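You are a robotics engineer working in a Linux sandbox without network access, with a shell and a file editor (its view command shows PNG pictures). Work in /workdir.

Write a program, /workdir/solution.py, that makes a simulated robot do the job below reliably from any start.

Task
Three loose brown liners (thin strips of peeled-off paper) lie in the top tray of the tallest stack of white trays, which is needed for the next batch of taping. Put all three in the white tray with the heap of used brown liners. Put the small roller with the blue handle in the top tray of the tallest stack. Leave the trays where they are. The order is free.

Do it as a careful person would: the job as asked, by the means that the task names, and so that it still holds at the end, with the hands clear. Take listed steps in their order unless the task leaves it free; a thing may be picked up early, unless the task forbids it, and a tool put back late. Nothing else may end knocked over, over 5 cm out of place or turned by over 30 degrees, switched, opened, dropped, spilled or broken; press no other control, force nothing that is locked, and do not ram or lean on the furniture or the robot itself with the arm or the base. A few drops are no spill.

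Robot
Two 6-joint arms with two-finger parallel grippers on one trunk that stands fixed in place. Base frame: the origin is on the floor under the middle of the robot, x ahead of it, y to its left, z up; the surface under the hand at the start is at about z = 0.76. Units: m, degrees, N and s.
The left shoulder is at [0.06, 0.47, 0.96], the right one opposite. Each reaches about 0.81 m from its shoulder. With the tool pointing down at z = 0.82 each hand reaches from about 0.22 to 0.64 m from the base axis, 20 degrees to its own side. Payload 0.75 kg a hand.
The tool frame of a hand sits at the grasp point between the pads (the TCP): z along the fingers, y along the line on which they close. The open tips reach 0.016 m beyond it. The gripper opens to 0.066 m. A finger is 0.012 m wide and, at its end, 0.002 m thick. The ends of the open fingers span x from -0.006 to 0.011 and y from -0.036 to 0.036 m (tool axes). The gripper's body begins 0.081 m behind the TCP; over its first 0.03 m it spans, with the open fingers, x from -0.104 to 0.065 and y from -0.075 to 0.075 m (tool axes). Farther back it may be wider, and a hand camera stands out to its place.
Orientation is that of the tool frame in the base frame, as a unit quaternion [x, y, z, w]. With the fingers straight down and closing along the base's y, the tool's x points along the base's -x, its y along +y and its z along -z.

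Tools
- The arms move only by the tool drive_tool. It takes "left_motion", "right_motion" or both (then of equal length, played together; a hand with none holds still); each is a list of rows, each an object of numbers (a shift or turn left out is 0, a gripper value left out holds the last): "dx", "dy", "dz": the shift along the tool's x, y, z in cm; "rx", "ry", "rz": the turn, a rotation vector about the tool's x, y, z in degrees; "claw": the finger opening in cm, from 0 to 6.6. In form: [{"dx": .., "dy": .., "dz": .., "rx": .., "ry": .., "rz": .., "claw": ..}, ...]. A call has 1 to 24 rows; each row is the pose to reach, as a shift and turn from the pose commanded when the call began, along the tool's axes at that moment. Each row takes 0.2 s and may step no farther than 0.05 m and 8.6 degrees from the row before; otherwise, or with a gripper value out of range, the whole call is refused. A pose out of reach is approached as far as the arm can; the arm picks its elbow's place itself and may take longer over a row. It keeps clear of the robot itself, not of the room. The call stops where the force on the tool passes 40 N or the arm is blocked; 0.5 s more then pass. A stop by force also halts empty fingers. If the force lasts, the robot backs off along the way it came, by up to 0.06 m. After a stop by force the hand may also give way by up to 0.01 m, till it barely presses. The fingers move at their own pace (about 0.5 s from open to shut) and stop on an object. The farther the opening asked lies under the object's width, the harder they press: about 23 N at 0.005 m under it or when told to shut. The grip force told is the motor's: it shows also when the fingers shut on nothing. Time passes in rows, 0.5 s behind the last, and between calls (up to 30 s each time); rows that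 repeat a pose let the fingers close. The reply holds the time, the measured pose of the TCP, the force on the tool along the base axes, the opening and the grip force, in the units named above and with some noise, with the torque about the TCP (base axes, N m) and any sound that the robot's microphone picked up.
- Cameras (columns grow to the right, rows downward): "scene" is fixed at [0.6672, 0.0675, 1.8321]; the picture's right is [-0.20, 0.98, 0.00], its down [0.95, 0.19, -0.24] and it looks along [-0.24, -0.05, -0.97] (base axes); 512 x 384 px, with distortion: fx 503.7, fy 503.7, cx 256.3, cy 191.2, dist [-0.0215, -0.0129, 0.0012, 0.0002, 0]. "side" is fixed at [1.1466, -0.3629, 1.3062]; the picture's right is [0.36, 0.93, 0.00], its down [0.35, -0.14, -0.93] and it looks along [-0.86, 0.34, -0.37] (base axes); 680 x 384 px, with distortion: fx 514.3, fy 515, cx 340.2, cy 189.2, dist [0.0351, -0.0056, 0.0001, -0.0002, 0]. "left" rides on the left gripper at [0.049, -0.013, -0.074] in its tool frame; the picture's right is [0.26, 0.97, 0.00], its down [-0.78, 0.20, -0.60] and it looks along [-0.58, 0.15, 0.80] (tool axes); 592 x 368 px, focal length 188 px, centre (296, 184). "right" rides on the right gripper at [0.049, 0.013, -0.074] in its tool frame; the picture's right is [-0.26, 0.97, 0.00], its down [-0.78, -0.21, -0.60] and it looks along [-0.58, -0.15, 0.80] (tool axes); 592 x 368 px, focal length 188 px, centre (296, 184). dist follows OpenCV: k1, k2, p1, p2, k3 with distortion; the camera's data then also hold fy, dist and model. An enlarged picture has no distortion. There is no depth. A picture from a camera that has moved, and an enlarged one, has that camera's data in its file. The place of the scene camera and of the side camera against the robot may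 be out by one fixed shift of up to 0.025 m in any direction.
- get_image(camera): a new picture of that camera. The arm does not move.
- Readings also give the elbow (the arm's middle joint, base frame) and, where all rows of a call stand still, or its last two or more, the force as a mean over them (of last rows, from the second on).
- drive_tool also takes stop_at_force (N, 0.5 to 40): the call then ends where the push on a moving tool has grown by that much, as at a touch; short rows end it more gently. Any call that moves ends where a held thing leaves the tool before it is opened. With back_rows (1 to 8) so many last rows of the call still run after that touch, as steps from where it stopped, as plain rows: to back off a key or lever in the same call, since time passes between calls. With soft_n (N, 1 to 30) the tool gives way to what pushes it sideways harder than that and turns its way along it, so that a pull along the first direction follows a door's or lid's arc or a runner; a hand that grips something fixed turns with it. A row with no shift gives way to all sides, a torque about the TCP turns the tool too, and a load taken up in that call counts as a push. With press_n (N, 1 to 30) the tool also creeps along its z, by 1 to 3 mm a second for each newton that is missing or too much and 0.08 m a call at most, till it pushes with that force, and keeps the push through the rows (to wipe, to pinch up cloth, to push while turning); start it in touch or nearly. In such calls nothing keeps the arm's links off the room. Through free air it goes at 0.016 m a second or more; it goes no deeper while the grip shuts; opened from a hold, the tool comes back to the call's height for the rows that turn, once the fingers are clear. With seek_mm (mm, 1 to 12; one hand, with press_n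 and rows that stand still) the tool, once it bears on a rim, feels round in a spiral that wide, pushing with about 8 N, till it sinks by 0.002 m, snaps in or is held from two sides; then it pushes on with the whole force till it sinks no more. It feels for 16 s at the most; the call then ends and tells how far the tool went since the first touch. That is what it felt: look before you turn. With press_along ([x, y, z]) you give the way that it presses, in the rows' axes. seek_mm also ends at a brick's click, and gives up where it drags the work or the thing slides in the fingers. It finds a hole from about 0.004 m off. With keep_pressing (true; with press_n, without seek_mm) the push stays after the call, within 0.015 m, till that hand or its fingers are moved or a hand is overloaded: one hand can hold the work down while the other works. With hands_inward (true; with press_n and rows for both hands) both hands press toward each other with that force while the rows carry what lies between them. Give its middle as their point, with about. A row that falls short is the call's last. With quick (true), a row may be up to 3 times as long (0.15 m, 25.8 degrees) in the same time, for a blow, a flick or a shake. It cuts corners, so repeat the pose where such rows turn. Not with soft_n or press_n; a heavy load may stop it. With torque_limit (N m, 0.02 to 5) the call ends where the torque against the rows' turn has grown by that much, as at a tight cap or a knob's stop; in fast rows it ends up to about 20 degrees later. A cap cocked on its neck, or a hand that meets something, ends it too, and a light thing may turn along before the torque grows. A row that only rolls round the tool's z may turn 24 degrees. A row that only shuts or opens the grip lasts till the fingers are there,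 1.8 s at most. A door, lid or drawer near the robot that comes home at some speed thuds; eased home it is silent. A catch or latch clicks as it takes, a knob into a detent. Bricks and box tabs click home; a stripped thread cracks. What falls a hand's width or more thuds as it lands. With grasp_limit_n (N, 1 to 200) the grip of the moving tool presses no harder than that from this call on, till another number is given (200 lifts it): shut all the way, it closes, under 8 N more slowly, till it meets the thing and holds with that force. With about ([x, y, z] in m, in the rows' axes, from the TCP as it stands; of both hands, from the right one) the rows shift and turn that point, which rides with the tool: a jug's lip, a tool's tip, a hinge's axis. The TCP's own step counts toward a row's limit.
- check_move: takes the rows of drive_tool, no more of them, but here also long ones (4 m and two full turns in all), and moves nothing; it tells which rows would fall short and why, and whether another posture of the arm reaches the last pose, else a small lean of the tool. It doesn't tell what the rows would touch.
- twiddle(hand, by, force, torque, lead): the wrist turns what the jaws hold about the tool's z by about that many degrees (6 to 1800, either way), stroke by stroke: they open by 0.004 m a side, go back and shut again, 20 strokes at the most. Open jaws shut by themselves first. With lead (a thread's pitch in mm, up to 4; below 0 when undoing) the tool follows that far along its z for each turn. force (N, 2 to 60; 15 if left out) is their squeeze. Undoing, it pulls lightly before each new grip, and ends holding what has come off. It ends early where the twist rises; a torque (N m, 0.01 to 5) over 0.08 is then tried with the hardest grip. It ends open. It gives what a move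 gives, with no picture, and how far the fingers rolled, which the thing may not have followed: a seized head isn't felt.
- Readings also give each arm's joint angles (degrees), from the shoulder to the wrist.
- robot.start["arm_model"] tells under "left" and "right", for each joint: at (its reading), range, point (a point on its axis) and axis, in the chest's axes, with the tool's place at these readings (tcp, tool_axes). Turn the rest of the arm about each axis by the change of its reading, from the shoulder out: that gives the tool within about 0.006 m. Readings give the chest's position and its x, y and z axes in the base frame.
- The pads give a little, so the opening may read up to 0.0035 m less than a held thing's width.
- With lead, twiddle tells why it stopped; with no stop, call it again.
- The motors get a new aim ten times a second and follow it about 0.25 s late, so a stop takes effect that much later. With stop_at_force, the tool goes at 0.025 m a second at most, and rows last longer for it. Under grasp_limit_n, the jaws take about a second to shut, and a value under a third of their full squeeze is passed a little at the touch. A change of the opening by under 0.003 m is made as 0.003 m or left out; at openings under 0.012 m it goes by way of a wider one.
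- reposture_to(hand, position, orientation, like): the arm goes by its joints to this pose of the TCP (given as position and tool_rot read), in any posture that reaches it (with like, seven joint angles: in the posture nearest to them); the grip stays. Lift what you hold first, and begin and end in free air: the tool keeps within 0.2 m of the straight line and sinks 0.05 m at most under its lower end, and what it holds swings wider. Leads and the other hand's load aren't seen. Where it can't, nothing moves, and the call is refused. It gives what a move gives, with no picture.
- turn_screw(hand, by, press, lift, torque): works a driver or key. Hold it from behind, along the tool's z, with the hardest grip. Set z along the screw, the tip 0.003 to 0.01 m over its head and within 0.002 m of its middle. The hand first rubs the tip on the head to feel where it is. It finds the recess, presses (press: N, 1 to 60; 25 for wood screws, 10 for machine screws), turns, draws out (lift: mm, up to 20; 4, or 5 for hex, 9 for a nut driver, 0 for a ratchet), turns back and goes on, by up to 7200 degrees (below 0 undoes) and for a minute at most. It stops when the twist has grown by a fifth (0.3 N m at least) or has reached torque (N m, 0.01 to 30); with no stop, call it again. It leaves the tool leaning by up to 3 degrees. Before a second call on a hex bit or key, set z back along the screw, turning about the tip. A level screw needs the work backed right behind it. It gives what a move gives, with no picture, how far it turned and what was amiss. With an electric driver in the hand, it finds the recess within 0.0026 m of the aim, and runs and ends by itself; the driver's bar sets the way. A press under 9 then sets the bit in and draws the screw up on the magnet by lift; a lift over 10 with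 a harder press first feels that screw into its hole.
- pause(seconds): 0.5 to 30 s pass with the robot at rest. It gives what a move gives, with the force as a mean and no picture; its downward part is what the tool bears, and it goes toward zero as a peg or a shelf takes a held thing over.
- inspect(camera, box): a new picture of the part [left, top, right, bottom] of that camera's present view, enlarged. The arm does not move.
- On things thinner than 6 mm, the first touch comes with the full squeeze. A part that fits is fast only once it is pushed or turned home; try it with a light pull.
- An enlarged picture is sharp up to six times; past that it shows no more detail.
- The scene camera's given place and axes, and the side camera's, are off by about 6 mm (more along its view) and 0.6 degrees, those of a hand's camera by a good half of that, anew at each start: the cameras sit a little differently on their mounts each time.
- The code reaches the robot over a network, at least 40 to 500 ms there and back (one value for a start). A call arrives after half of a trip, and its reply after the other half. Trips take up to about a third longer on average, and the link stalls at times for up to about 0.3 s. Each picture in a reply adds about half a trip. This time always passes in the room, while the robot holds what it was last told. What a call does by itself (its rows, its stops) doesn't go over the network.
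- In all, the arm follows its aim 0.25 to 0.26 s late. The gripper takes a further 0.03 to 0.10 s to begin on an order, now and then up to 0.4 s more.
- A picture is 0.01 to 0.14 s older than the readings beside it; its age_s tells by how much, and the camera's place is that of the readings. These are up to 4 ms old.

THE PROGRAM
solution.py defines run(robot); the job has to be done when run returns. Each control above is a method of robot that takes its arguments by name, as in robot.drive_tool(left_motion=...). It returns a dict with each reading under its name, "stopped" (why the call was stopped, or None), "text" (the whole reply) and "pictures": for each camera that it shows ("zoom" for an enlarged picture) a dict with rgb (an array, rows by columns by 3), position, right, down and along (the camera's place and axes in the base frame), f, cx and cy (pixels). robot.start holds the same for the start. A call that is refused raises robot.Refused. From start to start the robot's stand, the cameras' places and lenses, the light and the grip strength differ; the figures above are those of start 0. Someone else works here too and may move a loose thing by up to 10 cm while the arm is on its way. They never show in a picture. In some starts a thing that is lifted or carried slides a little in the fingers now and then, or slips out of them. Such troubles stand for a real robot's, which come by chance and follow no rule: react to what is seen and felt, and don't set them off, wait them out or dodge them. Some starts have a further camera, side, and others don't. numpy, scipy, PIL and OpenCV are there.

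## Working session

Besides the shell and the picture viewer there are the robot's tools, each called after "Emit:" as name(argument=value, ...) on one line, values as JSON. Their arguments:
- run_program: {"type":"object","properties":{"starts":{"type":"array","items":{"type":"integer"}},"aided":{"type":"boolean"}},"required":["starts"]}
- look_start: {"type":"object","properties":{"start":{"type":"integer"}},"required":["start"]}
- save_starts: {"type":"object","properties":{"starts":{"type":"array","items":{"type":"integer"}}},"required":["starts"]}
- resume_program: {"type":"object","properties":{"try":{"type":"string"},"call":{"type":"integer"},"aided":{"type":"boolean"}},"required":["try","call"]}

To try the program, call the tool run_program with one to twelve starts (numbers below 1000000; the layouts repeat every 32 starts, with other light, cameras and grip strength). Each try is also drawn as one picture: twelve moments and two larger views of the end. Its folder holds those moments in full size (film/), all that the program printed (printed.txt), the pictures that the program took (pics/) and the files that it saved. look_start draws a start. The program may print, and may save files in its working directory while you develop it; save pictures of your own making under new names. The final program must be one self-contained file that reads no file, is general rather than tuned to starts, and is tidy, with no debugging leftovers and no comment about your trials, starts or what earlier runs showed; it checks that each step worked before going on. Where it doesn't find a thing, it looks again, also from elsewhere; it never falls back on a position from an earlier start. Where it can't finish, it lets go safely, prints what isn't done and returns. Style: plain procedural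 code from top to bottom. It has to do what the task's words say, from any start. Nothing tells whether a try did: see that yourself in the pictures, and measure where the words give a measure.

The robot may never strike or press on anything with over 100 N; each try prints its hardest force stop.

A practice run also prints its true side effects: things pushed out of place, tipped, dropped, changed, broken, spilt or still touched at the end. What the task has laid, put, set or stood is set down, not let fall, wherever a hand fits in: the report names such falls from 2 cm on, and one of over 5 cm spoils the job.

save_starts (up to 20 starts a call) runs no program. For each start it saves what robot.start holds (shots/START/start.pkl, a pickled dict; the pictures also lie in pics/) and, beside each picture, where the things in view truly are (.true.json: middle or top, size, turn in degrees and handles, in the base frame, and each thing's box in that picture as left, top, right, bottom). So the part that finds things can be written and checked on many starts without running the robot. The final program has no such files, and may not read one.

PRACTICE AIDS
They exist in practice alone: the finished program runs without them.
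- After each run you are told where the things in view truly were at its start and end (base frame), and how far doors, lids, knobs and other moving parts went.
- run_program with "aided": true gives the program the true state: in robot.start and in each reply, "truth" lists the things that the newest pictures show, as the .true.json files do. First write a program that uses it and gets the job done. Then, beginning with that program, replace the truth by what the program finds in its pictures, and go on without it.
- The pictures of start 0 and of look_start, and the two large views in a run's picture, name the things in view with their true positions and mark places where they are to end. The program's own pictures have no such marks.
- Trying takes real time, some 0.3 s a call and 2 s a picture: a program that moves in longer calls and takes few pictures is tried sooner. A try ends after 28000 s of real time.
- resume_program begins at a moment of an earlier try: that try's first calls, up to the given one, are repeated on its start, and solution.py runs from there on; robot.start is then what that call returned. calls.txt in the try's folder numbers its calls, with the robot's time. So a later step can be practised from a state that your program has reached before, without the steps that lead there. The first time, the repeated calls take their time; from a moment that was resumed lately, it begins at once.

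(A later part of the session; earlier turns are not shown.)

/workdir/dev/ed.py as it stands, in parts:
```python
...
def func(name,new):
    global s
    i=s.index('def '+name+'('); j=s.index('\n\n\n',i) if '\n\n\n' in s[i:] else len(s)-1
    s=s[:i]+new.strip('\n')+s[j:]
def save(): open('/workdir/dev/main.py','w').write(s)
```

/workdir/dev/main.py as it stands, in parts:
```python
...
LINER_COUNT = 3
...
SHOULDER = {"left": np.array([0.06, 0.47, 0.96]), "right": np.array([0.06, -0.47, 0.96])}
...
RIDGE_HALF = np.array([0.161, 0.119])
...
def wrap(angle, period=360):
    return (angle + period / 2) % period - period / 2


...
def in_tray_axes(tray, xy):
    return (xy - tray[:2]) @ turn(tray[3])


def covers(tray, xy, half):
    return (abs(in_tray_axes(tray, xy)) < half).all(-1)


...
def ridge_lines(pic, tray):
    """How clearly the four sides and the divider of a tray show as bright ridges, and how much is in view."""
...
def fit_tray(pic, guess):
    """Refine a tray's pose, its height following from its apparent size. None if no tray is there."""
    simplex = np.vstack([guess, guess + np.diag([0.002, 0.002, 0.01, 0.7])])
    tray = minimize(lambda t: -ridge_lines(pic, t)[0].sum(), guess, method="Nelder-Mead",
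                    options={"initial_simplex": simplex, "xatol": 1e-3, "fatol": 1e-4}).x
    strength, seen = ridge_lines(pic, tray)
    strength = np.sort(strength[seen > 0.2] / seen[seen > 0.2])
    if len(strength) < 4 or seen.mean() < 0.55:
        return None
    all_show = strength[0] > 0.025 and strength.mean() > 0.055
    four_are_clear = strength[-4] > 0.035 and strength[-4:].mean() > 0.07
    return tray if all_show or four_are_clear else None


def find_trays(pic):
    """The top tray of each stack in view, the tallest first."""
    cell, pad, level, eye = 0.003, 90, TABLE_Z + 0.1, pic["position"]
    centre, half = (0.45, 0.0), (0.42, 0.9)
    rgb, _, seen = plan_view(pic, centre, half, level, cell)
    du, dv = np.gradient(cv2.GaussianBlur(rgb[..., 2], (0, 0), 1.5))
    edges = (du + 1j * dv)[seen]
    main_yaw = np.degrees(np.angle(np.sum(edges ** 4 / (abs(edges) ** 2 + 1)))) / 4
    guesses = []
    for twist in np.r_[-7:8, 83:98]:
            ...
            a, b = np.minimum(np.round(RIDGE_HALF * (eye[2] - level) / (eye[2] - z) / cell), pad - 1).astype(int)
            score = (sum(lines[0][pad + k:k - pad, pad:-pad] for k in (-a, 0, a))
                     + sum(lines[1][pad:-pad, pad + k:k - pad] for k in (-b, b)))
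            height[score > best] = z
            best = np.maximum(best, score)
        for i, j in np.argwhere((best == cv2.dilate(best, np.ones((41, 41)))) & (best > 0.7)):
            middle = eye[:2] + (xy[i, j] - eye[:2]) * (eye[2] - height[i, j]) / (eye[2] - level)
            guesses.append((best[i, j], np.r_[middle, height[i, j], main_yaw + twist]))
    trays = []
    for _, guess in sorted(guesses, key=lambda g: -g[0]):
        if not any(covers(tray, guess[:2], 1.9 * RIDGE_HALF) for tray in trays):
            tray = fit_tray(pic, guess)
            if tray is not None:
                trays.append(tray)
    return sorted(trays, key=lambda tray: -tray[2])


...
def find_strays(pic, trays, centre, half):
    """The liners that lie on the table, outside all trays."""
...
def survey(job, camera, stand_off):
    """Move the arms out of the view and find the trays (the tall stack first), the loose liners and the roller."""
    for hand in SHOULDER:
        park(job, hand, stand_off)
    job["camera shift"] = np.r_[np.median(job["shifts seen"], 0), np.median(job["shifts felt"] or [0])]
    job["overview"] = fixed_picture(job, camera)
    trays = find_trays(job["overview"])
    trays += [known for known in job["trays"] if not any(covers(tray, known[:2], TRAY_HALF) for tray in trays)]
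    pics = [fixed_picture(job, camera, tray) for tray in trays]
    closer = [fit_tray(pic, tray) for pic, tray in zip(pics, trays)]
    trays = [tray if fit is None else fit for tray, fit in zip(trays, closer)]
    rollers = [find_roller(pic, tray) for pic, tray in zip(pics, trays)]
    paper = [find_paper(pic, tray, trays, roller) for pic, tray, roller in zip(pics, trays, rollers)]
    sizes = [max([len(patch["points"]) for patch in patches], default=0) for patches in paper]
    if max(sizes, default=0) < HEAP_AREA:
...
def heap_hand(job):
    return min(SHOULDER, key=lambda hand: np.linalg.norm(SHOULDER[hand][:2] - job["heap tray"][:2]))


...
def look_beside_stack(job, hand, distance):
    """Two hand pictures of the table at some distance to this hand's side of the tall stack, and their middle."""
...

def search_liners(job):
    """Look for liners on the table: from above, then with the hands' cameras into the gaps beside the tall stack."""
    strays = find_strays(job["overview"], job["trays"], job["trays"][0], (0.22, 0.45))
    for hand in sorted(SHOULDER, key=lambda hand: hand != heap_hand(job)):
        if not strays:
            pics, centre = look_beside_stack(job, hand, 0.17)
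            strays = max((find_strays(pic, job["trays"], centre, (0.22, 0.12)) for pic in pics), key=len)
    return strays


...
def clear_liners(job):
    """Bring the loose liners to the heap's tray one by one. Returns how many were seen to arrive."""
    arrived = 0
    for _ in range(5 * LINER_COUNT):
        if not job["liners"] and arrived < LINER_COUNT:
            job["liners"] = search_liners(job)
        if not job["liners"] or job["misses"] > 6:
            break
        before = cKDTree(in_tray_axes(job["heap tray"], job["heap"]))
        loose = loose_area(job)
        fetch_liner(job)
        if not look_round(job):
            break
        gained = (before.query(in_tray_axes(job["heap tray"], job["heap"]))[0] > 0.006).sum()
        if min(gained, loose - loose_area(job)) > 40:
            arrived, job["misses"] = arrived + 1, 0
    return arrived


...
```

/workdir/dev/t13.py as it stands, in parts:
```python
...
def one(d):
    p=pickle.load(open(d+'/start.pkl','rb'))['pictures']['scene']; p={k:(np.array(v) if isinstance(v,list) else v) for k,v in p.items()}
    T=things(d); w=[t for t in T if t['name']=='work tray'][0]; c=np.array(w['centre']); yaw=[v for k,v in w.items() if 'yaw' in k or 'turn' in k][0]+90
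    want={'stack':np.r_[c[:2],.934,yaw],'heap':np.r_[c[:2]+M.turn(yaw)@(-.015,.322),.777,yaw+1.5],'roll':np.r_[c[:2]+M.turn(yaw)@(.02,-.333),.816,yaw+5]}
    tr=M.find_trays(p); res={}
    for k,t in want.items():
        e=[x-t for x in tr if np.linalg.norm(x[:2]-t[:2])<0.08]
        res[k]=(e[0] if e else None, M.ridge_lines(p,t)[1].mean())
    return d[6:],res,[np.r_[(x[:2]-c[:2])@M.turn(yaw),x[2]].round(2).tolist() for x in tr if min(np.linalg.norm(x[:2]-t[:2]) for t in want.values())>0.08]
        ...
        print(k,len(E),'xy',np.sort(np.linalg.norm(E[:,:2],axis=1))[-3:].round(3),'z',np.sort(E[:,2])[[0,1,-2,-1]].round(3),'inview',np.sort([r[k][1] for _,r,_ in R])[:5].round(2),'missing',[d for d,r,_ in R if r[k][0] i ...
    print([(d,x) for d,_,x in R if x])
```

Emit:
run_program(starts=[20,21,22,23,24,25])

```text
start 20: the program ran to its end; ended at 291 s after 140 calls; force stops 0; side effects: none; picture: runs/026_start20/film.png
truly, at the start (base frame, m): used liner middle [0.31, 0.02, 0.92], its own corners [[0.325, 0.044, 0.922], [0.282, 0.014, 0.92], [0.295, -0.004, 0.92], [0.338, 0.026, 0.922]], 100% lying open; liner tray middle [0.381, 0.301, 0.768], turned -89.0 degrees; used liner middle [0.469, 0.014, 0.921], its own corners [[0.426, 0.041, 0.919], [0.497, -0.028, 0.926], [0.512, -0.012, 0.926], [0.441, 0.057, 0.919]], 100% lying open; used liner middle [0.312, -0.07, 0.921], its own corners [[0.307, -0.036, 0.92], [0.295, -0.099, 0.924], [0.317, -0.103, 0.924], [0.329, -0.04, 0.92]], 100% lying open; tape roller middle [0.327, -0.315, 0.811], turned -89.0 degrees; work tray middle [0.393, -0.021, 0.925], turned -90.0 degrees; battery tray middle [0.392, -0.021, 0.912], turned -90.0 degrees; battery tray middle [0.393,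 -0.02, 0.899], turned -91.0 degrees; battery tray middle [0.393, -0.02, 0.886], turned -91.0 degrees; battery tray middle [0.394, -0.02, 0.873], turned -91.0 degrees; battery tray middle [0.393, -0.02, 0.86], turned -91.0 degrees; battery tray middle [0.393, -0.02, 0.847], turned -91.0 degrees; battery tray middle [0.393, -0.02, 0.834], turned -91.0 degrees; battery tray middle [0.394, -0.02, 0.821], turned -91.0 degrees; battery tray middle [0.393, -0.021, 0.808], turned -91.0 degrees; battery tray middle [0.393, -0.021, 0.795], turned -91.0 degrees
truly, at the end (base frame, m): used liner middle [0.279, 0.29, 0.768], its own corners [[0.263, 0.3, 0.769], [0.283, 0.265, 0.763], [0.291, 0.268, 0.764], [0.281, 0.307, 0.777]], 47% lying open; liner tray middle [0.381, 0.301, 0.768], turned -89.0 degrees; used liner middle [0.306, 0.283, 0.767], its own corners [[0.299, 0.332, 0.765], [0.296, 0.234, 0.766], [0.318, 0.235, 0.766], [0.314, 0.331, 0.767]], 76% lying open; used liner middle [0.299, 0.347, 0.771], its own corners [[0.276, 0.34, 0.763], [0.306, 0.334, 0.773], [0.314, 0.348, 0.786], [0.288, 0.333, 0.777]], 53% lying open; tape roller middle [0.293, -0.006, 0.928], turned -93.0 degrees; work tray middle [0.392, -0.021, 0.925], turned -90.0 degrees; large tray middle [0.414, 0.672, 0.795], turned -86.0 degrees; large battery tray middle [0.413, 0.672, 0.781], turned -86.0 degrees; large battery tray middle [0.412, 0.672, 0.768], turned -86.0 degrees; swollen battery pack middle [0.413, -0.563, 0.765], turned 3.0 degrees; laid tape strip middle [0.463, -0.521, 0.766], turned 3.0 degrees; lead of pack b one one one middle [0.483, -0.496, 0.762], turned to -0.0 degrees (shut 0.0, open 90.0); finished tray middle [0.415, -0.353, 0.807], turned -86.0 degrees; battery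 tray middle [0.413, -0.353, 0.794], turned -86.0 degrees
truly, parts that move: lead of pack b one zero two turns from 0 (shut) to 90 (open) degrees: -0.8 at the start, -0.8 to -0.8 on the way, -0.8 at the end; roller wheel turns from 0 (shut) to 360 (open) degrees: -0 at the start, -0.2 to 2 on the way, 2 at the end; lead of pack b one one one turns from 0 (shut) to 90 (open) degrees: -0 at the start, -0 to -0 on the way, -0 at the end; left margin of the part-used tape sheet turns from 0 (shut) to 90 (open) degrees: -0 at the start, -0 to -0 on the way, -0 at the end

start 21: the program ran to its end; ended at 235 s after 152 calls; force stops 0; side effects: none; picture: runs/026_start21/film.png
truly, at the start (base frame, m): used liner middle [0.33, 0.013, 0.92], its own corners [[0.344, 0.037, 0.922], [0.302, 0.006, 0.92], [0.315, -0.012, 0.92], [0.357, 0.019, 0.922]], 100% lying open; liner tray middle [0.394, 0.296, 0.768], turned -88.0 degrees; used liner middle [0.489, 0.01, 0.921], its own corners [[0.445, 0.036, 0.919], [0.518, -0.031, 0.926], [0.533, -0.014, 0.926], [0.46, 0.052, 0.919]], 100% lying open; used liner middle [0.334, -0.077, 0.921], its own corners [[0.328, -0.044, 0.92], [0.318, -0.106, 0.924], [0.339, -0.11, 0.924], [0.35, -0.047, 0.92]], 100% lying open; tape roller middle [0.355, -0.322, 0.811], turned -87.0 degrees; work tray middle [0.413, -0.026, 0.925], turned -89.0 degrees; battery tray middle [0.412, -0.026, 0.912], turned -89.0 degrees; battery tray middle [0.413, -0.026, 0.899], turned -89.0 degrees; battery tray middle [0.414, -0.026, 0.886], turned -89.0 degrees; battery tray middle [0.415, -0.026, 0.873], turned -89.0 degrees; battery tray middle [0.414, -0.026, 0.86], turned -89.0 degrees; battery tray middle [0.413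, -0.026, 0.847], turned -89.0 degrees; battery tray middle [0.414, -0.026, 0.834], turned -89.0 degrees; battery tray middle [0.415, -0.026, 0.821], turned -89.0 degrees; battery tray middle [0.414, -0.026, 0.808], turned -89.0 degrees; battery tray middle [0.413, -0.026, 0.795], turned -89.0 degrees
truly, at the end (base frame, m): used liner middle [0.319, 0.279, 0.768], its own corners [[0.3, 0.298, 0.763], [0.332, 0.256, 0.763], [0.34, 0.262, 0.764], [0.305, 0.302, 0.764]], 50% lying open; liner tray middle [0.394, 0.296, 0.768], turned -88.0 degrees; used liner middle [0.346, 0.294, 0.773], its own corners [[0.364, 0.335, 0.779], [0.356, 0.263, 0.784], [0.351, 0.257, 0.763], [0.371, 0.328, 0.763]], 58% lying open; used liner middle [0.325, 0.242, 0.773], its own corners [[0.3, 0.253, 0.774], [0.332, 0.227, 0.79], [0.346, 0.243, 0.787], [0.306, 0.261, 0.772]], 46% lying open; tape roller middle [0.312, -0.027, 0.928], turned -89.0 degrees; work tray middle [0.419, -0.026, 0.925], turned -89.0 degrees; large tray middle [0.418, 0.666, 0.795], turned -85.0 degrees; large battery tray middle [0.417, 0.667, 0.781], turned -85.0 degrees; large battery tray middle [0.416, 0.667, 0.768], turned -85.0 degrees; swollen battery pack middle [0.447, -0.568, 0.765], turned 5.0 degrees; left tray middle [0.379, 0.958, 0.859], turned -89.0 degrees; battery tray middle [0.379, 0.958, 0.846], turned -89.0 degrees; battery tray middle [0.378, 0.958, 0.833], turned -89.0 degrees; laid tape strip middle [0.495, -0.524, 0.766], turned 5.0 degrees; battery tray middle [0.379, 0.958, 0.82], turned -89.0 degrees; battery tray middle [0.378, 0.958, 0.807], turned -89.0 degrees
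truly, parts that move: roller wheel turns from 0 (shut) to 360 (open) degrees: -0 at the start, -0 to 1.5 on the way, 1.5 at the end; left margin of the part-used tape sheet turns from 0 (shut) to 90 (open) degrees: -0 at the start, -0 to -0 on the way, -0 at the end

start 22: the program ran to its end; ended at 251 s after 147 calls; force stops 0; side effects: none; picture: runs/026_start22/film.png
truly, at the start (base frame, m): used liner middle [0.327, 0.011, 0.92], its own corners [[0.343, 0.035, 0.922], [0.298, 0.006, 0.92], [0.31, -0.012, 0.92], [0.355, 0.016, 0.922]], 100% lying open; liner tray middle [0.41, 0.289, 0.768], turned -92.0 degrees; used liner middle [0.485, -0.001, 0.921], its own corners [[0.443, 0.027, 0.919], [0.511, -0.044, 0.926], [0.527, -0.029, 0.926], [0.459, 0.042, 0.919]], 100% lying open; used liner middle [0.325, -0.078, 0.921], its own corners [[0.321, -0.045, 0.92], [0.307, -0.106, 0.924], [0.328, -0.111, 0.924], [0.342, -0.05, 0.92]], 100% lying open; tape roller middle [0.329, -0.324, 0.811], turned -91.0 degrees; work tray middle [0.407, -0.033, 0.925], turned -93.0 degrees; battery tray middle [0.406, -0.033, 0.912], turned -93.0 degrees; battery tray middle [0.407, -0.032, 0.899], turned -93.0 degrees; battery tray middle [0.408, -0.032, 0.886], turned -93.0 degrees; battery tray middle [0.409, -0.033, 0.873], turned -93.0 degrees; battery tray middle [0.408, -0.033, 0.86], turned -93.0 degrees; battery tray middle [0.407, -0.033, 0.847], turned -93.0 degrees; battery tray middle [0.408, -0.033, 0.834], turned -93.0 degrees; battery tray middle [0.409, -0.033, 0.821], turned -93.0 degrees; battery tray middle [0.408, -0.033, 0.808], turned -93.0 degrees; battery tray middle [0.407, -0.033, 0.795], turned -93.0 degrees
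truly, at the end (base frame, m): used liner middle [0.334, 0.27, 0.768], its own corners [[0.314, 0.288, 0.763], [0.348, 0.248, 0.763], [0.354, 0.253, 0.764], [0.322, 0.294, 0.764]], 52% lying open; liner tray middle [0.409, 0.29, 0.768], turned -92.0 degrees; used liner middle [0.362, 0.307, 0.768], its own corners [[0.353, 0.355, 0.764], [0.357, 0.259, 0.774], [0.378, 0.261, 0.768], [0.369, 0.355, 0.763]], 75% lying open; used liner middle [0.326, 0.329, 0.768], its own corners [[0.309, 0.355, 0.768], [0.326, 0.3, 0.773], [0.347, 0.304, 0.767], [0.317, 0.359, 0.768]], 72% lying open; tape roller middle [0.314, -0.025, 0.928], turned -92.0 degrees; work tray middle [0.411, -0.033, 0.925], turned -93.0 degrees; swollen battery pack middle [0.404, -0.576, 0.765], turned 1.0 degrees; large tray middle [0.458, 0.658, 0.795], turned -89.0 degrees; large battery tray middle [0.457, 0.659, 0.781], turned -89.0 degrees; large battery tray middle [0.456, 0.659, 0.768], turned -89.0 degrees; laid tape strip middle [0.456, -0.535, 0.766], turned 1.0 degrees; lead of pack b one one one middle [0.478, -0.512, 0.762], turned to -0.0 degrees (shut 0.0, open 90.0); finished tray middle [0.417, -0.366, 0.807], turned -88.0 degrees; left margin of the part-used tape sheet middle [0.433, -0.366, 0.802], turned to -0.0 degrees (shut 0.0, open 90.0); battery tray middle [0.415, -0.366, 0.794], turned -88.0 degrees; side tray middle [0.12, 0.833, 0.698], turned -5.0 degrees
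truly, parts that move: roller wheel turns from 0 (shut) to 360 (open) degrees: -0 at the start, -0 to 3.7 on the way, 3.7 at the end; left margin of the part-used tape sheet turns from 0 (shut) to 90 (open) degrees: -0 at the start, -0 to -0 on the way, -0 at the end; lead of pack b one one one turns from 0 (shut) to 90 (open) degrees: -0 at the start, -0 to -0 on the way, -0 at the end

start 23: the program ran to its end; ended at 261 s after 143 calls; force stops 0; side effects: none; picture: runs/026_start23/film.png
truly, at the start (base frame, m): used liner middle [0.389, 0.036, 0.92], its own corners [[0.402, 0.062, 0.922], [0.362, 0.027, 0.92], [0.376, 0.011, 0.92], [0.416, 0.045, 0.922]], 100% lying open; liner tray middle [0.435, 0.323, 0.768], turned -84.0 degrees; used liner middle [0.548, 0.044, 0.921], its own corners [[0.503, 0.067, 0.919], [0.58, 0.005, 0.926], [0.594, 0.022, 0.926], [0.516, 0.084, 0.919]], 100% lying open; used liner middle [0.399, -0.053, 0.921], its own corners [[0.391, -0.02, 0.92], [0.385, -0.083, 0.924], [0.407, -0.085, 0.924], [0.413, -0.022, 0.92]], 100% lying open; tape roller middle [0.436, -0.296, 0.811], turned -84.0 degrees; work tray middle [0.475, 0.003, 0.925], turned -85.0 degrees; battery tray middle [0.474, 0.003, 0.912], turned -85.0 degrees; battery tray middle [0.475, 0.003, 0.899], turned -86.0 degrees; battery tray middle [0.476, 0.003, 0.886], turned -86.0 degrees; battery tray middle [0.476, 0.003, 0.873], turned -86.0 degrees; battery tray middle [0.476, 0.003, 0.86], turned -86.0 degrees; battery tray middle [0.475, 0.003, 0.847], turned -86.0 degrees; battery tray middle [0.476, 0.003, 0.834], turned -86.0 degrees; battery tray middle [0.477, 0.003, 0.821], turned -86.0 degrees; battery tray middle [0.476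, 0.003, 0.808], turned -86.0 degrees; battery tray middle [0.475, 0.003, 0.795], turned -86.0 degrees
truly, at the end (base frame, m): used liner middle [0.36, 0.288, 0.768], its own corners [[0.335, 0.298, 0.764], [0.38, 0.27, 0.763], [0.385, 0.279, 0.763], [0.339, 0.304, 0.764]], 48% lying open; liner tray middle [0.435, 0.323, 0.768], turned -84.0 degrees; used liner middle [0.382, 0.336, 0.767], its own corners [[0.355, 0.377, 0.763], [0.398, 0.289, 0.764], [0.416, 0.302, 0.765], [0.371, 0.382, 0.763]], 77% lying open; used liner middle [0.316, 0.352, 0.771], its own corners [[0.321, 0.377, 0.763], [0.298, 0.341, 0.765], [0.301, 0.341, 0.787], [0.319, 0.378, 0.772]], 48% lying open; tape roller middle [0.387, -0.005, 0.928], turned -85.0 degrees; work tray middle [0.475, 0.004, 0.925], turned -85.0 degrees; large tray middle [0.436, 0.694, 0.795], turned -81.0 degrees; lead of pack b one zero two middle [0.338, 0.918, 0.856], turned to -0.8 degrees (shut 0.0, open 90.0); laid tape strip middle [0.314, 0.938, 0.86], turned -85.0 degrees; large battery tray middle [0.435, 0.695, 0.781], turned -81.0 degrees; large battery tray middle [0.434, 0.695, 0.768], turned -81.0 degrees; plain battery pack middle [0.27, 0.987, 0.857], turned -85.0 degrees; left tray middle [0.379, 0.983, 0.859], turned -85.0 degrees; laid tape strip middle [0.478, 0.935, 0.86], turned -85.0 degrees; battery tray middle [0.379, 0.983, 0.846], turned -86.0 degrees; battery tray middle [0.378, 0.983, 0.833], turned -86.0 degrees
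truly, parts that move: lead of pack b one zero two turns from 0 (shut) to 90 (open) degrees: -0.8 at the start, -0.8 to -0.8 on the way, -0.8 at the end; roller wheel turns from 0 (shut) to 360 (open) degrees: -0 at the start, -1.2 to 1.4 on the way, -1.2 at the end; lead of pack b one zero one turns from 0 (shut) to 90 (open) degrees: -0.8 at the start, -0.8 to -0.8 on the way, -0.8 at the end; left margin of the part-used tape sheet turns from 0 (shut) to 90 (open) degrees: -0 at the start, -0 to -0 on the way, -0 at the end

start 24: the program ran to its end; ended at 267 s after 164 calls; force stops 1, the hardest at 40 N; side effects: none; picture: runs/026_start24/film.png
truly, at the start (base frame, m): used liner middle [0.441, -0.002, 0.92], its own corners [[0.454, 0.023, 0.922], [0.414, -0.011, 0.92], [0.428, -0.028, 0.92], [0.468, 0.006, 0.922]], 100% lying open; liner tray middle [0.489, 0.284, 0.768], turned -85.0 degrees; used liner middle [0.6, 0.005, 0.921], its own corners [[0.554, 0.028, 0.919], [0.631, -0.035, 0.926], [0.645, -0.018, 0.926], [0.568, 0.045, 0.919]], 100% lying open; used liner middle [0.45, -0.091, 0.921], its own corners [[0.442, -0.059, 0.92], [0.436, -0.122, 0.924], [0.458, -0.124, 0.924], [0.464, -0.061, 0.92]], 100% lying open; tape roller middle [0.485, -0.335, 0.811], turned -84.0 degrees; work tray middle [0.527, -0.036, 0.925], turned -86.0 degrees; piece of clear film middle [0.359, 0.128, 0.767], its own corners [[0.343, 0.106, 0.763], [0.375, 0.115, 0.761], [0.374, 0.143, 0.76], [0.362, 0.128, 0.761]], 56% lying open; battery tray middle [0.526, -0.036, 0.912], turned -86.0 degrees; battery tray middle [0.526, -0.036, 0.899], turned -86.0 degrees; battery tray middle [0.527, -0.036, 0.886], turned -86.0 degrees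; battery tray middle [0.528, -0.036, 0.873], turned -86.0 degrees; battery tray middle [0.527, -0.036, 0.86], turned -86.0 degrees; used liner middle [0.527, 0.276, 0.768], its own corners [[0.538, 0.305, 0.773], [0.499, 0.26, 0.769], [0.515, 0.246, 0.766], [0.555, 0.291, 0.769]], 100% lying open; used liner middle [0.508, 0.306, 0.765], its own corners [[0.496, 0.339, 0.767], [0.498, 0.273, 0.766], [0.52, 0.273, 0.765], [0.518, 0.34, 0.766]], 100% lying open; battery tray middle [0.526, -0.036, 0.847], turned -86.0 degrees; used liner middle [0.534, 0.311, 0.772], its own corners [[0.513, 0.331, 0.771], [0.536, 0.281, 0.777], [0.556, 0.29, 0.776], [0.533, 0.34, 0.77]], 100% lying open
truly, at the end (base frame, m): used liner middle [0.41, 0.288, 0.767], its own corners [[0.384, 0.292, 0.768], [0.434, 0.288, 0.763], [0.429, 0.269, 0.768], [0.399, 0.294, 0.783]], 62% lying open; liner tray middle [0.489, 0.284, 0.768], turned -85.0 degrees; used liner middle [0.72, 0.314, 0.764], its own corners [[0.685, 0.348, 0.76], [0.745, 0.27, 0.761], [0.761, 0.286, 0.761], [0.694, 0.355, 0.761]], 77% lying open; used liner middle [0.398, 0.236, 0.771], its own corners [[0.381, 0.255, 0.773], [0.393, 0.225, 0.785], [0.413, 0.232, 0.783], [0.402, 0.259, 0.773]], 52% lying open; tape roller middle [0.43, -0.044, 0.928], turned -88.0 degrees; work tray middle [0.526, -0.036, 0.925], turned -86.0 degrees; plain battery pack middle [0.328, 0.949, 0.857], turned -86.0 degrees; large tray middle [0.492, 0.656, 0.795], turned -82.0 degrees; large battery tray middle [0.491, 0.656, 0.781], turned -82.0 degrees; large battery tray middle [0.49, 0.656, 0.768], turned -82.0 degrees; backing paper middle [0.329, 0.986, 0.862], its own corners [[0.353, 1.162, 0.815], [0.203, 0.849, 0.834], [0.302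, 0.794, 0.869], [0.463, 1.113, 0.834]], 98% lying open; left tray middle [0.437, 0.945, 0.859], turned -86.0 degrees; battery tray middle [0.437, 0.945, 0.846], turned -86.0 degrees; side tray middle [0.134, 0.788, 0.698], turned 2.0 degrees; battery tray middle [0.436, 0.945, 0.833], turned -86.0 degrees; battery tray middle [0.436, 0.945, 0.82], turned -86.0 degrees
truly, parts that move: roller wheel turns from 0 (shut) to 360 (open) degrees: -0 at the start, -0.3 to 0.8 on the way, 0.8 at the end; left margin of the part-used tape sheet turns from 0 (shut) to 90 (open) degrees: -0 at the start, -0 to -0 on the way, -0 at the end

start 25: the program ran to its end; ended at 224 s after 139 calls; force stops 0; side effects: none; picture: runs/026_start25/film.png
truly, at the start (base frame, m): used liner middle [0.388, 0.031, 0.92], its own corners [[0.406, 0.053, 0.922], [0.36, 0.028, 0.92], [0.37, 0.009, 0.92], [0.417, 0.033, 0.922]], 100% lying open; liner tray middle [0.494, 0.301, 0.768], turned -96.0 degrees; used liner middle [0.545, 0.005, 0.921], its own corners [[0.505, 0.037, 0.919], [0.568, -0.04, 0.926], [0.585, -0.026, 0.926], [0.522, 0.051, 0.919]], 100% lying open; used liner middle [0.379, -0.058, 0.921], its own corners [[0.378, -0.025, 0.92], [0.359, -0.085, 0.924], [0.38, -0.092, 0.924], [0.399, -0.031, 0.92]], 100% lying open; tape roller middle [0.363, -0.304, 0.811], turned -96.0 degrees; work tray middle [0.465, -0.02, 0.925], turned -98.0 degrees; battery tray middle [0.464, -0.02, 0.912], turned -98.0 degrees; battery tray middle [0.465, -0.019, 0.899], turned -98.0 degrees; battery tray middle [0.466, -0.02, 0.886], turned -98.0 degrees; battery tray middle [0.466, -0.02, 0.873], turned -98.0 degrees; battery tray middle [0.466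, -0.02, 0.86], turned -98.0 degrees; battery tray middle [0.465, -0.02, 0.847], turned -98.0 degrees; battery tray middle [0.466, -0.02, 0.834], turned -98.0 degrees; battery tray middle [0.467, -0.02, 0.821], turned -98.0 degrees; battery tray middle [0.466, -0.02, 0.808], turned -98.0 degrees; battery tray middle [0.465, -0.02, 0.795], turned -98.0 degrees
truly, at the end (base frame, m): used liner middle [0.421, 0.353, 0.769], its own corners [[0.441, 0.354, 0.781], [0.395, 0.355, 0.772], [0.395, 0.355, 0.763], [0.434, 0.343, 0.766]], 60% lying open; liner tray middle [0.494, 0.301, 0.768], turned -96.0 degrees; used liner middle [0.429, 0.308, 0.773], its own corners [[0.424, 0.353, 0.777], [0.454, 0.285, 0.785], [0.453, 0.278, 0.764], [0.433, 0.35, 0.763]], 53% lying open; used liner middle [0.408, 0.265, 0.769], its own corners [[0.381, 0.255, 0.764], [0.435, 0.269, 0.78], [0.424, 0.287, 0.777], [0.38, 0.261, 0.764]], 62% lying open; tape roller middle [0.362, 0.002, 0.928], turned -98.0 degrees; work tray middle [0.464, -0.019, 0.925], turned -97.0 degrees; swollen battery pack middle [0.417, -0.561, 0.765], turned -4.0 degrees; laid tape strip middle [0.472, -0.525, 0.766], turned -4.0 degrees; laid tape strip middle [0.506, 0.929, 0.86], turned -98.0 degrees; large tray middle [0.573, 0.664, 0.795], turned -93.0 degrees; side tray middle [0.251, 0.867, 0.698], turned -9.0 degrees; lead of pack b one one one middle [0.495, -0.503, 0.762], turned to -0.0 degrees (shut 0.0, open 90.0); large battery tray middle [0.572, 0.665, 0.781], turned -93.0 degrees; large battery tray middle [0.571, 0.665, 0.768], turned -93.0 degrees; plain battery pack middle [0.473, 0.985, 0.857], turned -98.0 degrees
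truly, parts that move: roller wheel turns from 0 (shut) to 360 (open) degrees: -0 at the start, -4.3 to -0 on the way, -4.2 at the end; lead of pack b one zero two turns from 0 (shut) to 90 (open) degrees: -0.8 at the start, -0.8 to -0.8 on the way, -0.8 at the end; lead of pack b one one one turns from 0 (shut) to 90 (open) degrees: -0 at the start, -0 to -0 on the way, -0 at the end; left margin of the part-used tape sheet turns from 0 (shut) to 90 (open) degrees: -0 at the start, -0 to -0 on the way, -0 at the end
```

```bash
cd /workdir; cat runs/026_start24/printed.txt; sed -n '84,128p' runs/026_start24/calls.txt | cut -c1-150; ls runs/026_start24/film; ls runs/026_start24/pics | grep png | tr '\n' ' '
```

```text
84 131.8 s drive_tool
85 133.2 s drive_tool
86 136.3 s drive_tool
87 138.2 s drive_tool
88 140.6 s drive_tool
89 143.0 s drive_tool
90 143.9 s drive_tool
91 144.8 s drive_tool
92 145.8 s drive_tool
93 146.7 s drive_tool
94 148.0 s drive_tool
95 149.8 s drive_tool
96 151.7 s drive_tool
97 155.7 s drive_tool
98 155.9 s get_image
99 157.1 s inspect
100 157.4 s inspect
101 157.8 s inspect
102 158.1 s inspect
103 165.0 s drive_tool
104 166.4 s drive_tool
105 167.3 s drive_tool
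106 167.5 s get_image
107 169.3 s drive_tool
108 169.5 s get_image
109 170.6 s drive_tool
110 173.8 s drive_tool
111 175.7 s drive_tool
112 175.9 s get_image
113 178.8 s drive_tool
114 181.2 s drive_tool
115 181.4 s get_image
116 182.5 s drive_tool
117 186.8 s drive_tool
118 189.2 s drive_tool
119 190.5 s drive_tool
120 193.6 s drive_tool
121 195.6 s drive_tool
122 197.9 s drive_tool
123 200.2 s drive_tool
124 202.6 s drive_tool
125 204.0 s drive_tool
126 204.9 s drive_tool
127 205.9 s drive_tool
128 206.8 s drive_tool
00_0s.png
01_22s.png
02_44s.png
03_63s.png
04_79s.png
05_96s.png
06_120s.png
07_146s.png
08_165s.png
09_198s.png
10_241s.png
11_267s.png
000_left.png 000_right.png 000_scene.png 000_side.png 005_scene.png 006_zoom.png 007_zoom.png 008_zoom.png 009_zoom.png 014_left.png 018_left.png 023_left.png 028_left.png 034_left.png 038_left.png 068_scene.png 069_zoom.png 070_zoom.png 071_zoom.png 072_zoom.png 077_left.png 081_left.png 086_left.png 091_left.png 097_left.png 100_left.png 120_scene.png 121_zoom.png 122_zoom.png 123_zoom.png 124_zoom.png 129_left.png 131_left.png 136_left.png 139_left.png 160_scene.png 161_zoom.png 162_zoom.png 163_zoom.png 164_zoom.png 168_right.png 170_right.png 174_right.png 190_scene.png 191_zoom.png 192_zoom.png 193_zoom.png 194_zoom.png 
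```

View /workdir/runs/026_start24/film.png

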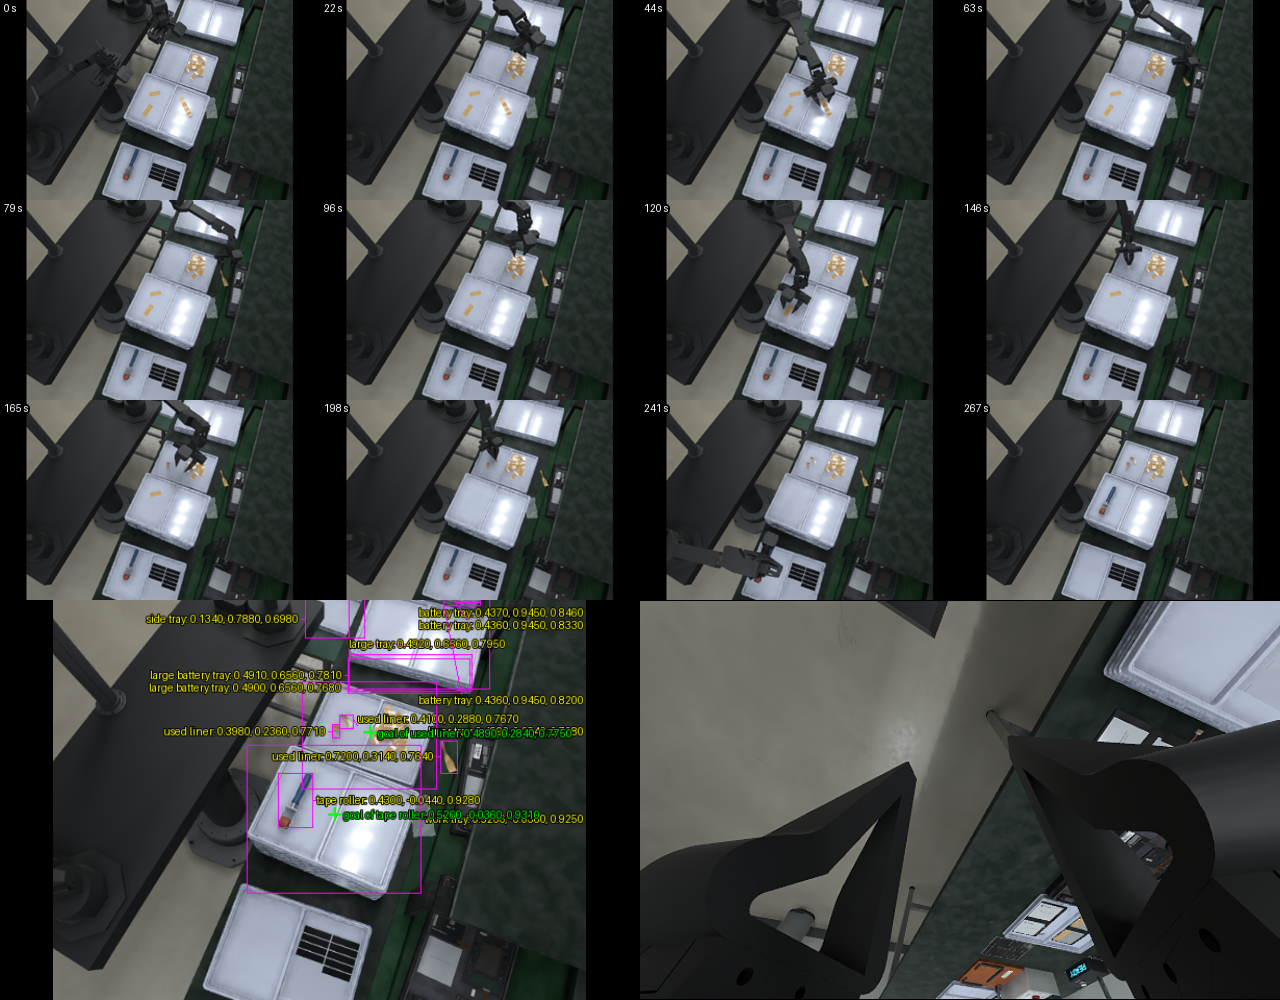

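```bash
cd /workdir && cat runs/026_start24/pics/005_scene.json | tr -d ' \n' | cut -c1-330; echo; cat > dev/t16.py <<'E'
import sys,glob,json,numpy as np,cv2,importlib
sys.path.insert(0,'dev')
def load(f):
    j=json.load(open(f[:-4]+'.json')); p={k:(np.array(v) if isinstance(v,list) else v) for k,v in j.items()}; p['rgb']=cv2.imread(f)[...,::-1].copy(); return p
if __name__=='__main__':
    np.set_printoptions(precision=3,suppress=True,linewidth=200)
    for m in sys.argv[2:]:
        M=importlib.import_module(m); print(m)
        for f in sorted(glob.glob(sys.argv[1]+'/pics/*_scene.png'))[1:4]:
            p=load(f); print(' ',f[-13:-10],[f'{t[:3]}{M.ridge_lines(p,t)[0]}' for t in M.find_trays(p) if t[1]>0.15])
E
python dev/t16.py runs/026_start24 main_v7 main_v6
```

```text
{"position":[0.622,-0.3117,1.806],"right":[0.8915,0.4531,0.0],"down":[0.4266,-0.8393,-0.337],"along":[-0.1527,0.3004,-0.9415],"f":385.1,"cx":256.3,"cy":191.2,"fy":385.1,"dist":[-0.0215,-0.0129,0.0012,0.0002,0],"model":"radial","age_s":0.087}

main_v7
  005 ['[0.509 0.51  0.935][0.082 0.119 0.094 0.1   0.035]', '[0.648 0.294 0.774][ 0.107  0.08  -0.003  0.046  0.058]']
  068 ['[0.509 0.509 0.935][0.082 0.118 0.091 0.104 0.034]', '[0.648 0.293 0.774][ 0.111  0.093 -0.001  0.052  0.051]']
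  120 ['[0.509 0.51  0.935][0.081 0.118 0.092 0.1   0.034]', '[0.488 0.272 0.782][0.089 0.1   0.09  0.113 0.105]']
main_v6
  005 ['[0.509 0.51  0.935][0.082 0.119 0.094 0.1   0.035]', '[0.488 0.272 0.782][0.089 0.099 0.088 0.115 0.108]']
  068 ['[0.509 0.509 0.935][0.082 0.118 0.091 0.104 0.034]', '[0.488 0.272 0.782][0.086 0.098 0.09  0.113 0.107]']
  120 ['[0.509 0.51  0.935][0.081 0.118 0.092 0.1   0.034]', '[0.488 0.272 0.782][0.089 0.1   0.09  0.113 0.105]']
```

```bash
cd /workdir && python - <<'E'
import sys; sys.path.insert(0,'dev'); from ed import *
rep('''    four_are_clear = strength[-4] > 0.035 and strength[-4:].mean() > 0.07
    return tray if all_show or four_are_clear else None
''','''    four_are_whole = strength[-4] > 0.068
    return tray if all_show or four_are_whole else None
''')
rep('''    trays = []
    for _, guess in sorted(guesses, key=lambda g: -g[0]):
        if not any(covers(tray, guess[:2], 1.9 * RIDGE_HALF) for tray in trays):
            tray = fit_tray(pic, guess)
            if tray is not None:
                trays.append(tray)
    return sorted(trays, key=lambda tray: -tray[2])
''','''    distinct = []
    for _, guess in sorted(guesses, key=lambda g: -g[0]):
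        if sum(np.linalg.norm(guess[:2] - other[:2]) < 0.03 for other in distinct) < 3:
            distinct.append(guess)
    return distinct


def find_trays(pic, known):
    """The top tray of each stack in view, the tallest first. Of fits that overlap in the picture the clearest wins."""
    fits = [fit_tray(pic, guess) for guess in tray_guesses(pic) + known]
    eye, trays = pic["position"], []
    for fit in sorted((fit for fit in fits if fit is not None), key=lambda fit: -ridge_lines(pic, fit)[0].sum()):
        slant = (fit[:2] - eye[:2]) / (fit[2] - eye[2])
        if not any(covers(tray, fit[:2] + slant * (tray[2] - fit[2]), 1.4 * RIDGE_HALF) for tray in trays):
            trays.append(fit)
    return sorted(trays, key=lambda tray: -tray[2])
''')
rep('''def find_trays(pic):
    """The top tray of each stack in view, the tallest first."""''','''def tray_guesses(pic):
    """Rough poses at which the ridges in a picture make the pattern of a tray."""''')
rep('find_trays(job["overview"])','find_trays(job["overview"], job["trays"])')
save()
s=open('dev/t13.py').read()
s=s.replace("M.find_trays(p); res={}","M.find_trays(p,[]); res={}\n    real=[x for x in tr if min(np.linalg.norm(x[:2]-t[:2]) for t in want.values())<0.08]\n    st=M.find_strays(p,real,real[0],(0.3,0.45)) if len(real)==3 else []\n    if st: print('STRAY',d,[(q['points'].mean(0).round(2),len(q['points'])) for q in st])").replace("print([(d,x) for d,_,x in R if x])","print('false, other than the large tray:',[(d,q) for d,_,x in R for q in x if q[1]<0.5 or q[2]<0.89])")
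open('dev/t13.py','w').write(s)
E
time python dev/t13.py
cat > dev/t17.py <<'E'
import sys,glob,numpy as np,time
sys.path.insert(0,'dev'); import main as M; from t16 import load
from multiprocessing import Pool
def one(f):
    p=load(f); t0=time.process_time(); tr=M.find_trays(p,[]); t0=time.process_time()-t0
    s=min(tr,key=lambda t:abs(t[1]+0.04)); rel=[np.r_[M.in_tray_axes(np.r_[s[:3],M.wrap(s[3],90)],t[:2]),t[2]-s[2]] for t in tr]
    W=np.array([(0,0,0),(-.015,.322,-.157),(.02,-.333,-.118)]); ok=[np.linalg.norm(W-r,axis=1).min()<0.04 for r in rel]
    odd=[r.round(2) for r,o in zip(rel,ok) if not o and not (r[1]>0.5 and r[2]>-0.055)]
    real=[t for t,o in zip(tr,ok) if o]; st=M.find_strays(p,real,real[0],(0.3,0.45))
    if sum(ok)!=3 or odd or st: print(f[5:],sum(ok),odd,[(q['points'].mean(0).round(2),len(q['points'])) for q in st])
    return t0
F=[f for d in glob.glob('runs/0*') if d[5:8] in('009','010','019','020','026') for f in sorted(glob.glob(d+'/pics/*_scene.png'))[1:]]
T=Pool(2).map(one,F); print(len(F),'overviews; cpu s',np.mean(T).round(1),np.max(T).round(1))
E
timeout 400 python dev/t17.py | cut -c1-150 | tail -25
```

```text
stack 89 xy [0.024 0.025 0.026] z [-0.016 -0.012  0.018  0.023] inview [1. 1. 1. 1. 1.] missing ['6414', '9613', '9619']
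heap 88 xy [0.026 0.027 0.028] z [-0.019 -0.017  0.019  0.027] inview [0.76 0.76 0.78 0.84 0.86] missing ['3208', '6401', '7', '9618']
roll 92 xy [0.028 0.028 0.03 ] z [-0.019 -0.019  0.028  0.028] inview [0.68 0.68 0.68 0.69 0.69] missing []
false, other than the large tray: [('9619', [0.17, 0.01, 0.93])]
026_start24/pics/068_scene.png 3 [] [(array([0.72, 0.29]), 2018)]
026_start24/pics/120_scene.png 3 [] [(array([0.72, 0.29]), 2035)]
026_start24/pics/160_scene.png 3 [] [(array([0.72, 0.3 ]), 2039)]
026_start24/pics/190_scene.png 3 [] [(array([0.72, 0.3 ]), 2026)]
020_start17/pics/171_scene.png 1 [] []
019_start17/pics/043_scene.png 2 [] []
173 overviews; cpu s 2.8 3.7
real	1m58.729s
user	3m41.788s
sys	0m3.042s
```

```bash
cd /workdir && python - <<'E'
import sys; sys.path.insert(0,'dev'); from ed import *
rep('''    strength = np.sort(strength[seen > 0.2] / seen[seen > 0.2])
    if len(strength) < 4 or seen.mean() < 0.55:
        return None
    all_show = strength[0] > 0.025 and strength.mean() > 0.055
    four_are_whole = strength[-4] > 0.068
    return tray if all_show or four_are_whole else None
''','''    strength = (seen > 0.2) * strength / np.maximum(seen, 0.2)
    best_four = np.sort(strength)[1:]
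    # One line may be hidden. A long side has to be whole, or the divider could pass for an end.
    clear = best_four[0] > 0.03 and best_four.mean() > 0.06 and strength[3:].max() > 0.07
    return tray if clear and seen.mean() > 0.55 else None
''')
func('search_liners','''
def search_liners(job, some_missing):
    """Look for liners on the table from above and, if some are missing, with the hands' cameras beside the stack."""
    strays = find_strays(job["overview"], job["trays"], job["trays"][0], (0.3, 0.45))
    for hand in sorted(SHOULDER, key=lambda hand: hand != heap_hand(job)):
        if some_missing and not strays:
            pics, centre = look_beside_stack(job, hand, 0.17)
            strays = max((find_strays(pic, job["trays"], centre, (0.22, 0.12)) for pic in pics), key=len)
    return strays
''')
rep('''        if not job["liners"] and arrived < LINER_COUNT:
            job["liners"] = search_liners(job)
''','''        job["liners"] = job["liners"] or search_liners(job, arrived < LINER_COUNT)
''')
save()
E
python dev/t13.py; timeout 400 python dev/t17.py | grep -v start24 | cut -c1-150 | tail; python - <<'E'
import sys,numpy as np
sys.path.insert(0,'/workdir/dev'); import main as M; from t16 import load
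np.set_printoptions(precision=3,suppress=True,linewidth=200)
for f in ('020_start17/pics/171','019_start17/pics/043'):
    p=load('/workdir/runs/'+f+'_scene.png'); print(f,[f'{t}{M.ridge_lines(p,t)[0].sum():.2f}' for t in M.find_trays(p,[])])
E
```

```text
stack 92 xy [0.024 0.025 0.026] z [-0.016 -0.012  0.019  0.023] inview [1. 1. 1. 1. 1.] missing []
heap 91 xy [0.026 0.027 0.028] z [-0.019 -0.017  0.02   0.027] inview [0.76 0.76 0.78 0.84 0.86] missing ['17']
roll 92 xy [0.028 0.028 0.03 ] z [-0.019 -0.013  0.028  0.028] inview [0.68 0.68 0.68 0.69 0.69] missing []
false, other than the large tray: []
019_start17/pics/294_scene.png 2 [] [(array([0.36, 0.31]), 1426)]
019_start17/pics/331_scene.png 2 [] [(array([0.34, 0.23]), 1168), (array([0.36, 0.31]), 1434)]
019_start17/pics/358_scene.png 2 [] [(array([0.34, 0.23]), 1165), (array([0.36, 0.31]), 1421)]
020_start17/pics/005_scene.png 2 [] []
020_start17/pics/045_scene.png 2 [] []
020_start17/pics/087_scene.png 2 [] []
020_start17/pics/128_scene.png 2 [] []
020_start17/pics/171_scene.png 2 [] []
020_start17/pics/202_scene.png 2 [] []
173 overviews; cpu s 2.7 3.5
020_start17/pics/171 ['[ 0.421 -0.015  0.926 -0.569]0.37', '[ 0.448 -0.344  0.815  4.421]0.51']
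019_start17/pics/043 ['[ 0.422 -0.014  0.926 -1.123]0.36', '[ 0.445 -0.344  0.814  3.91 ]0.51']
```

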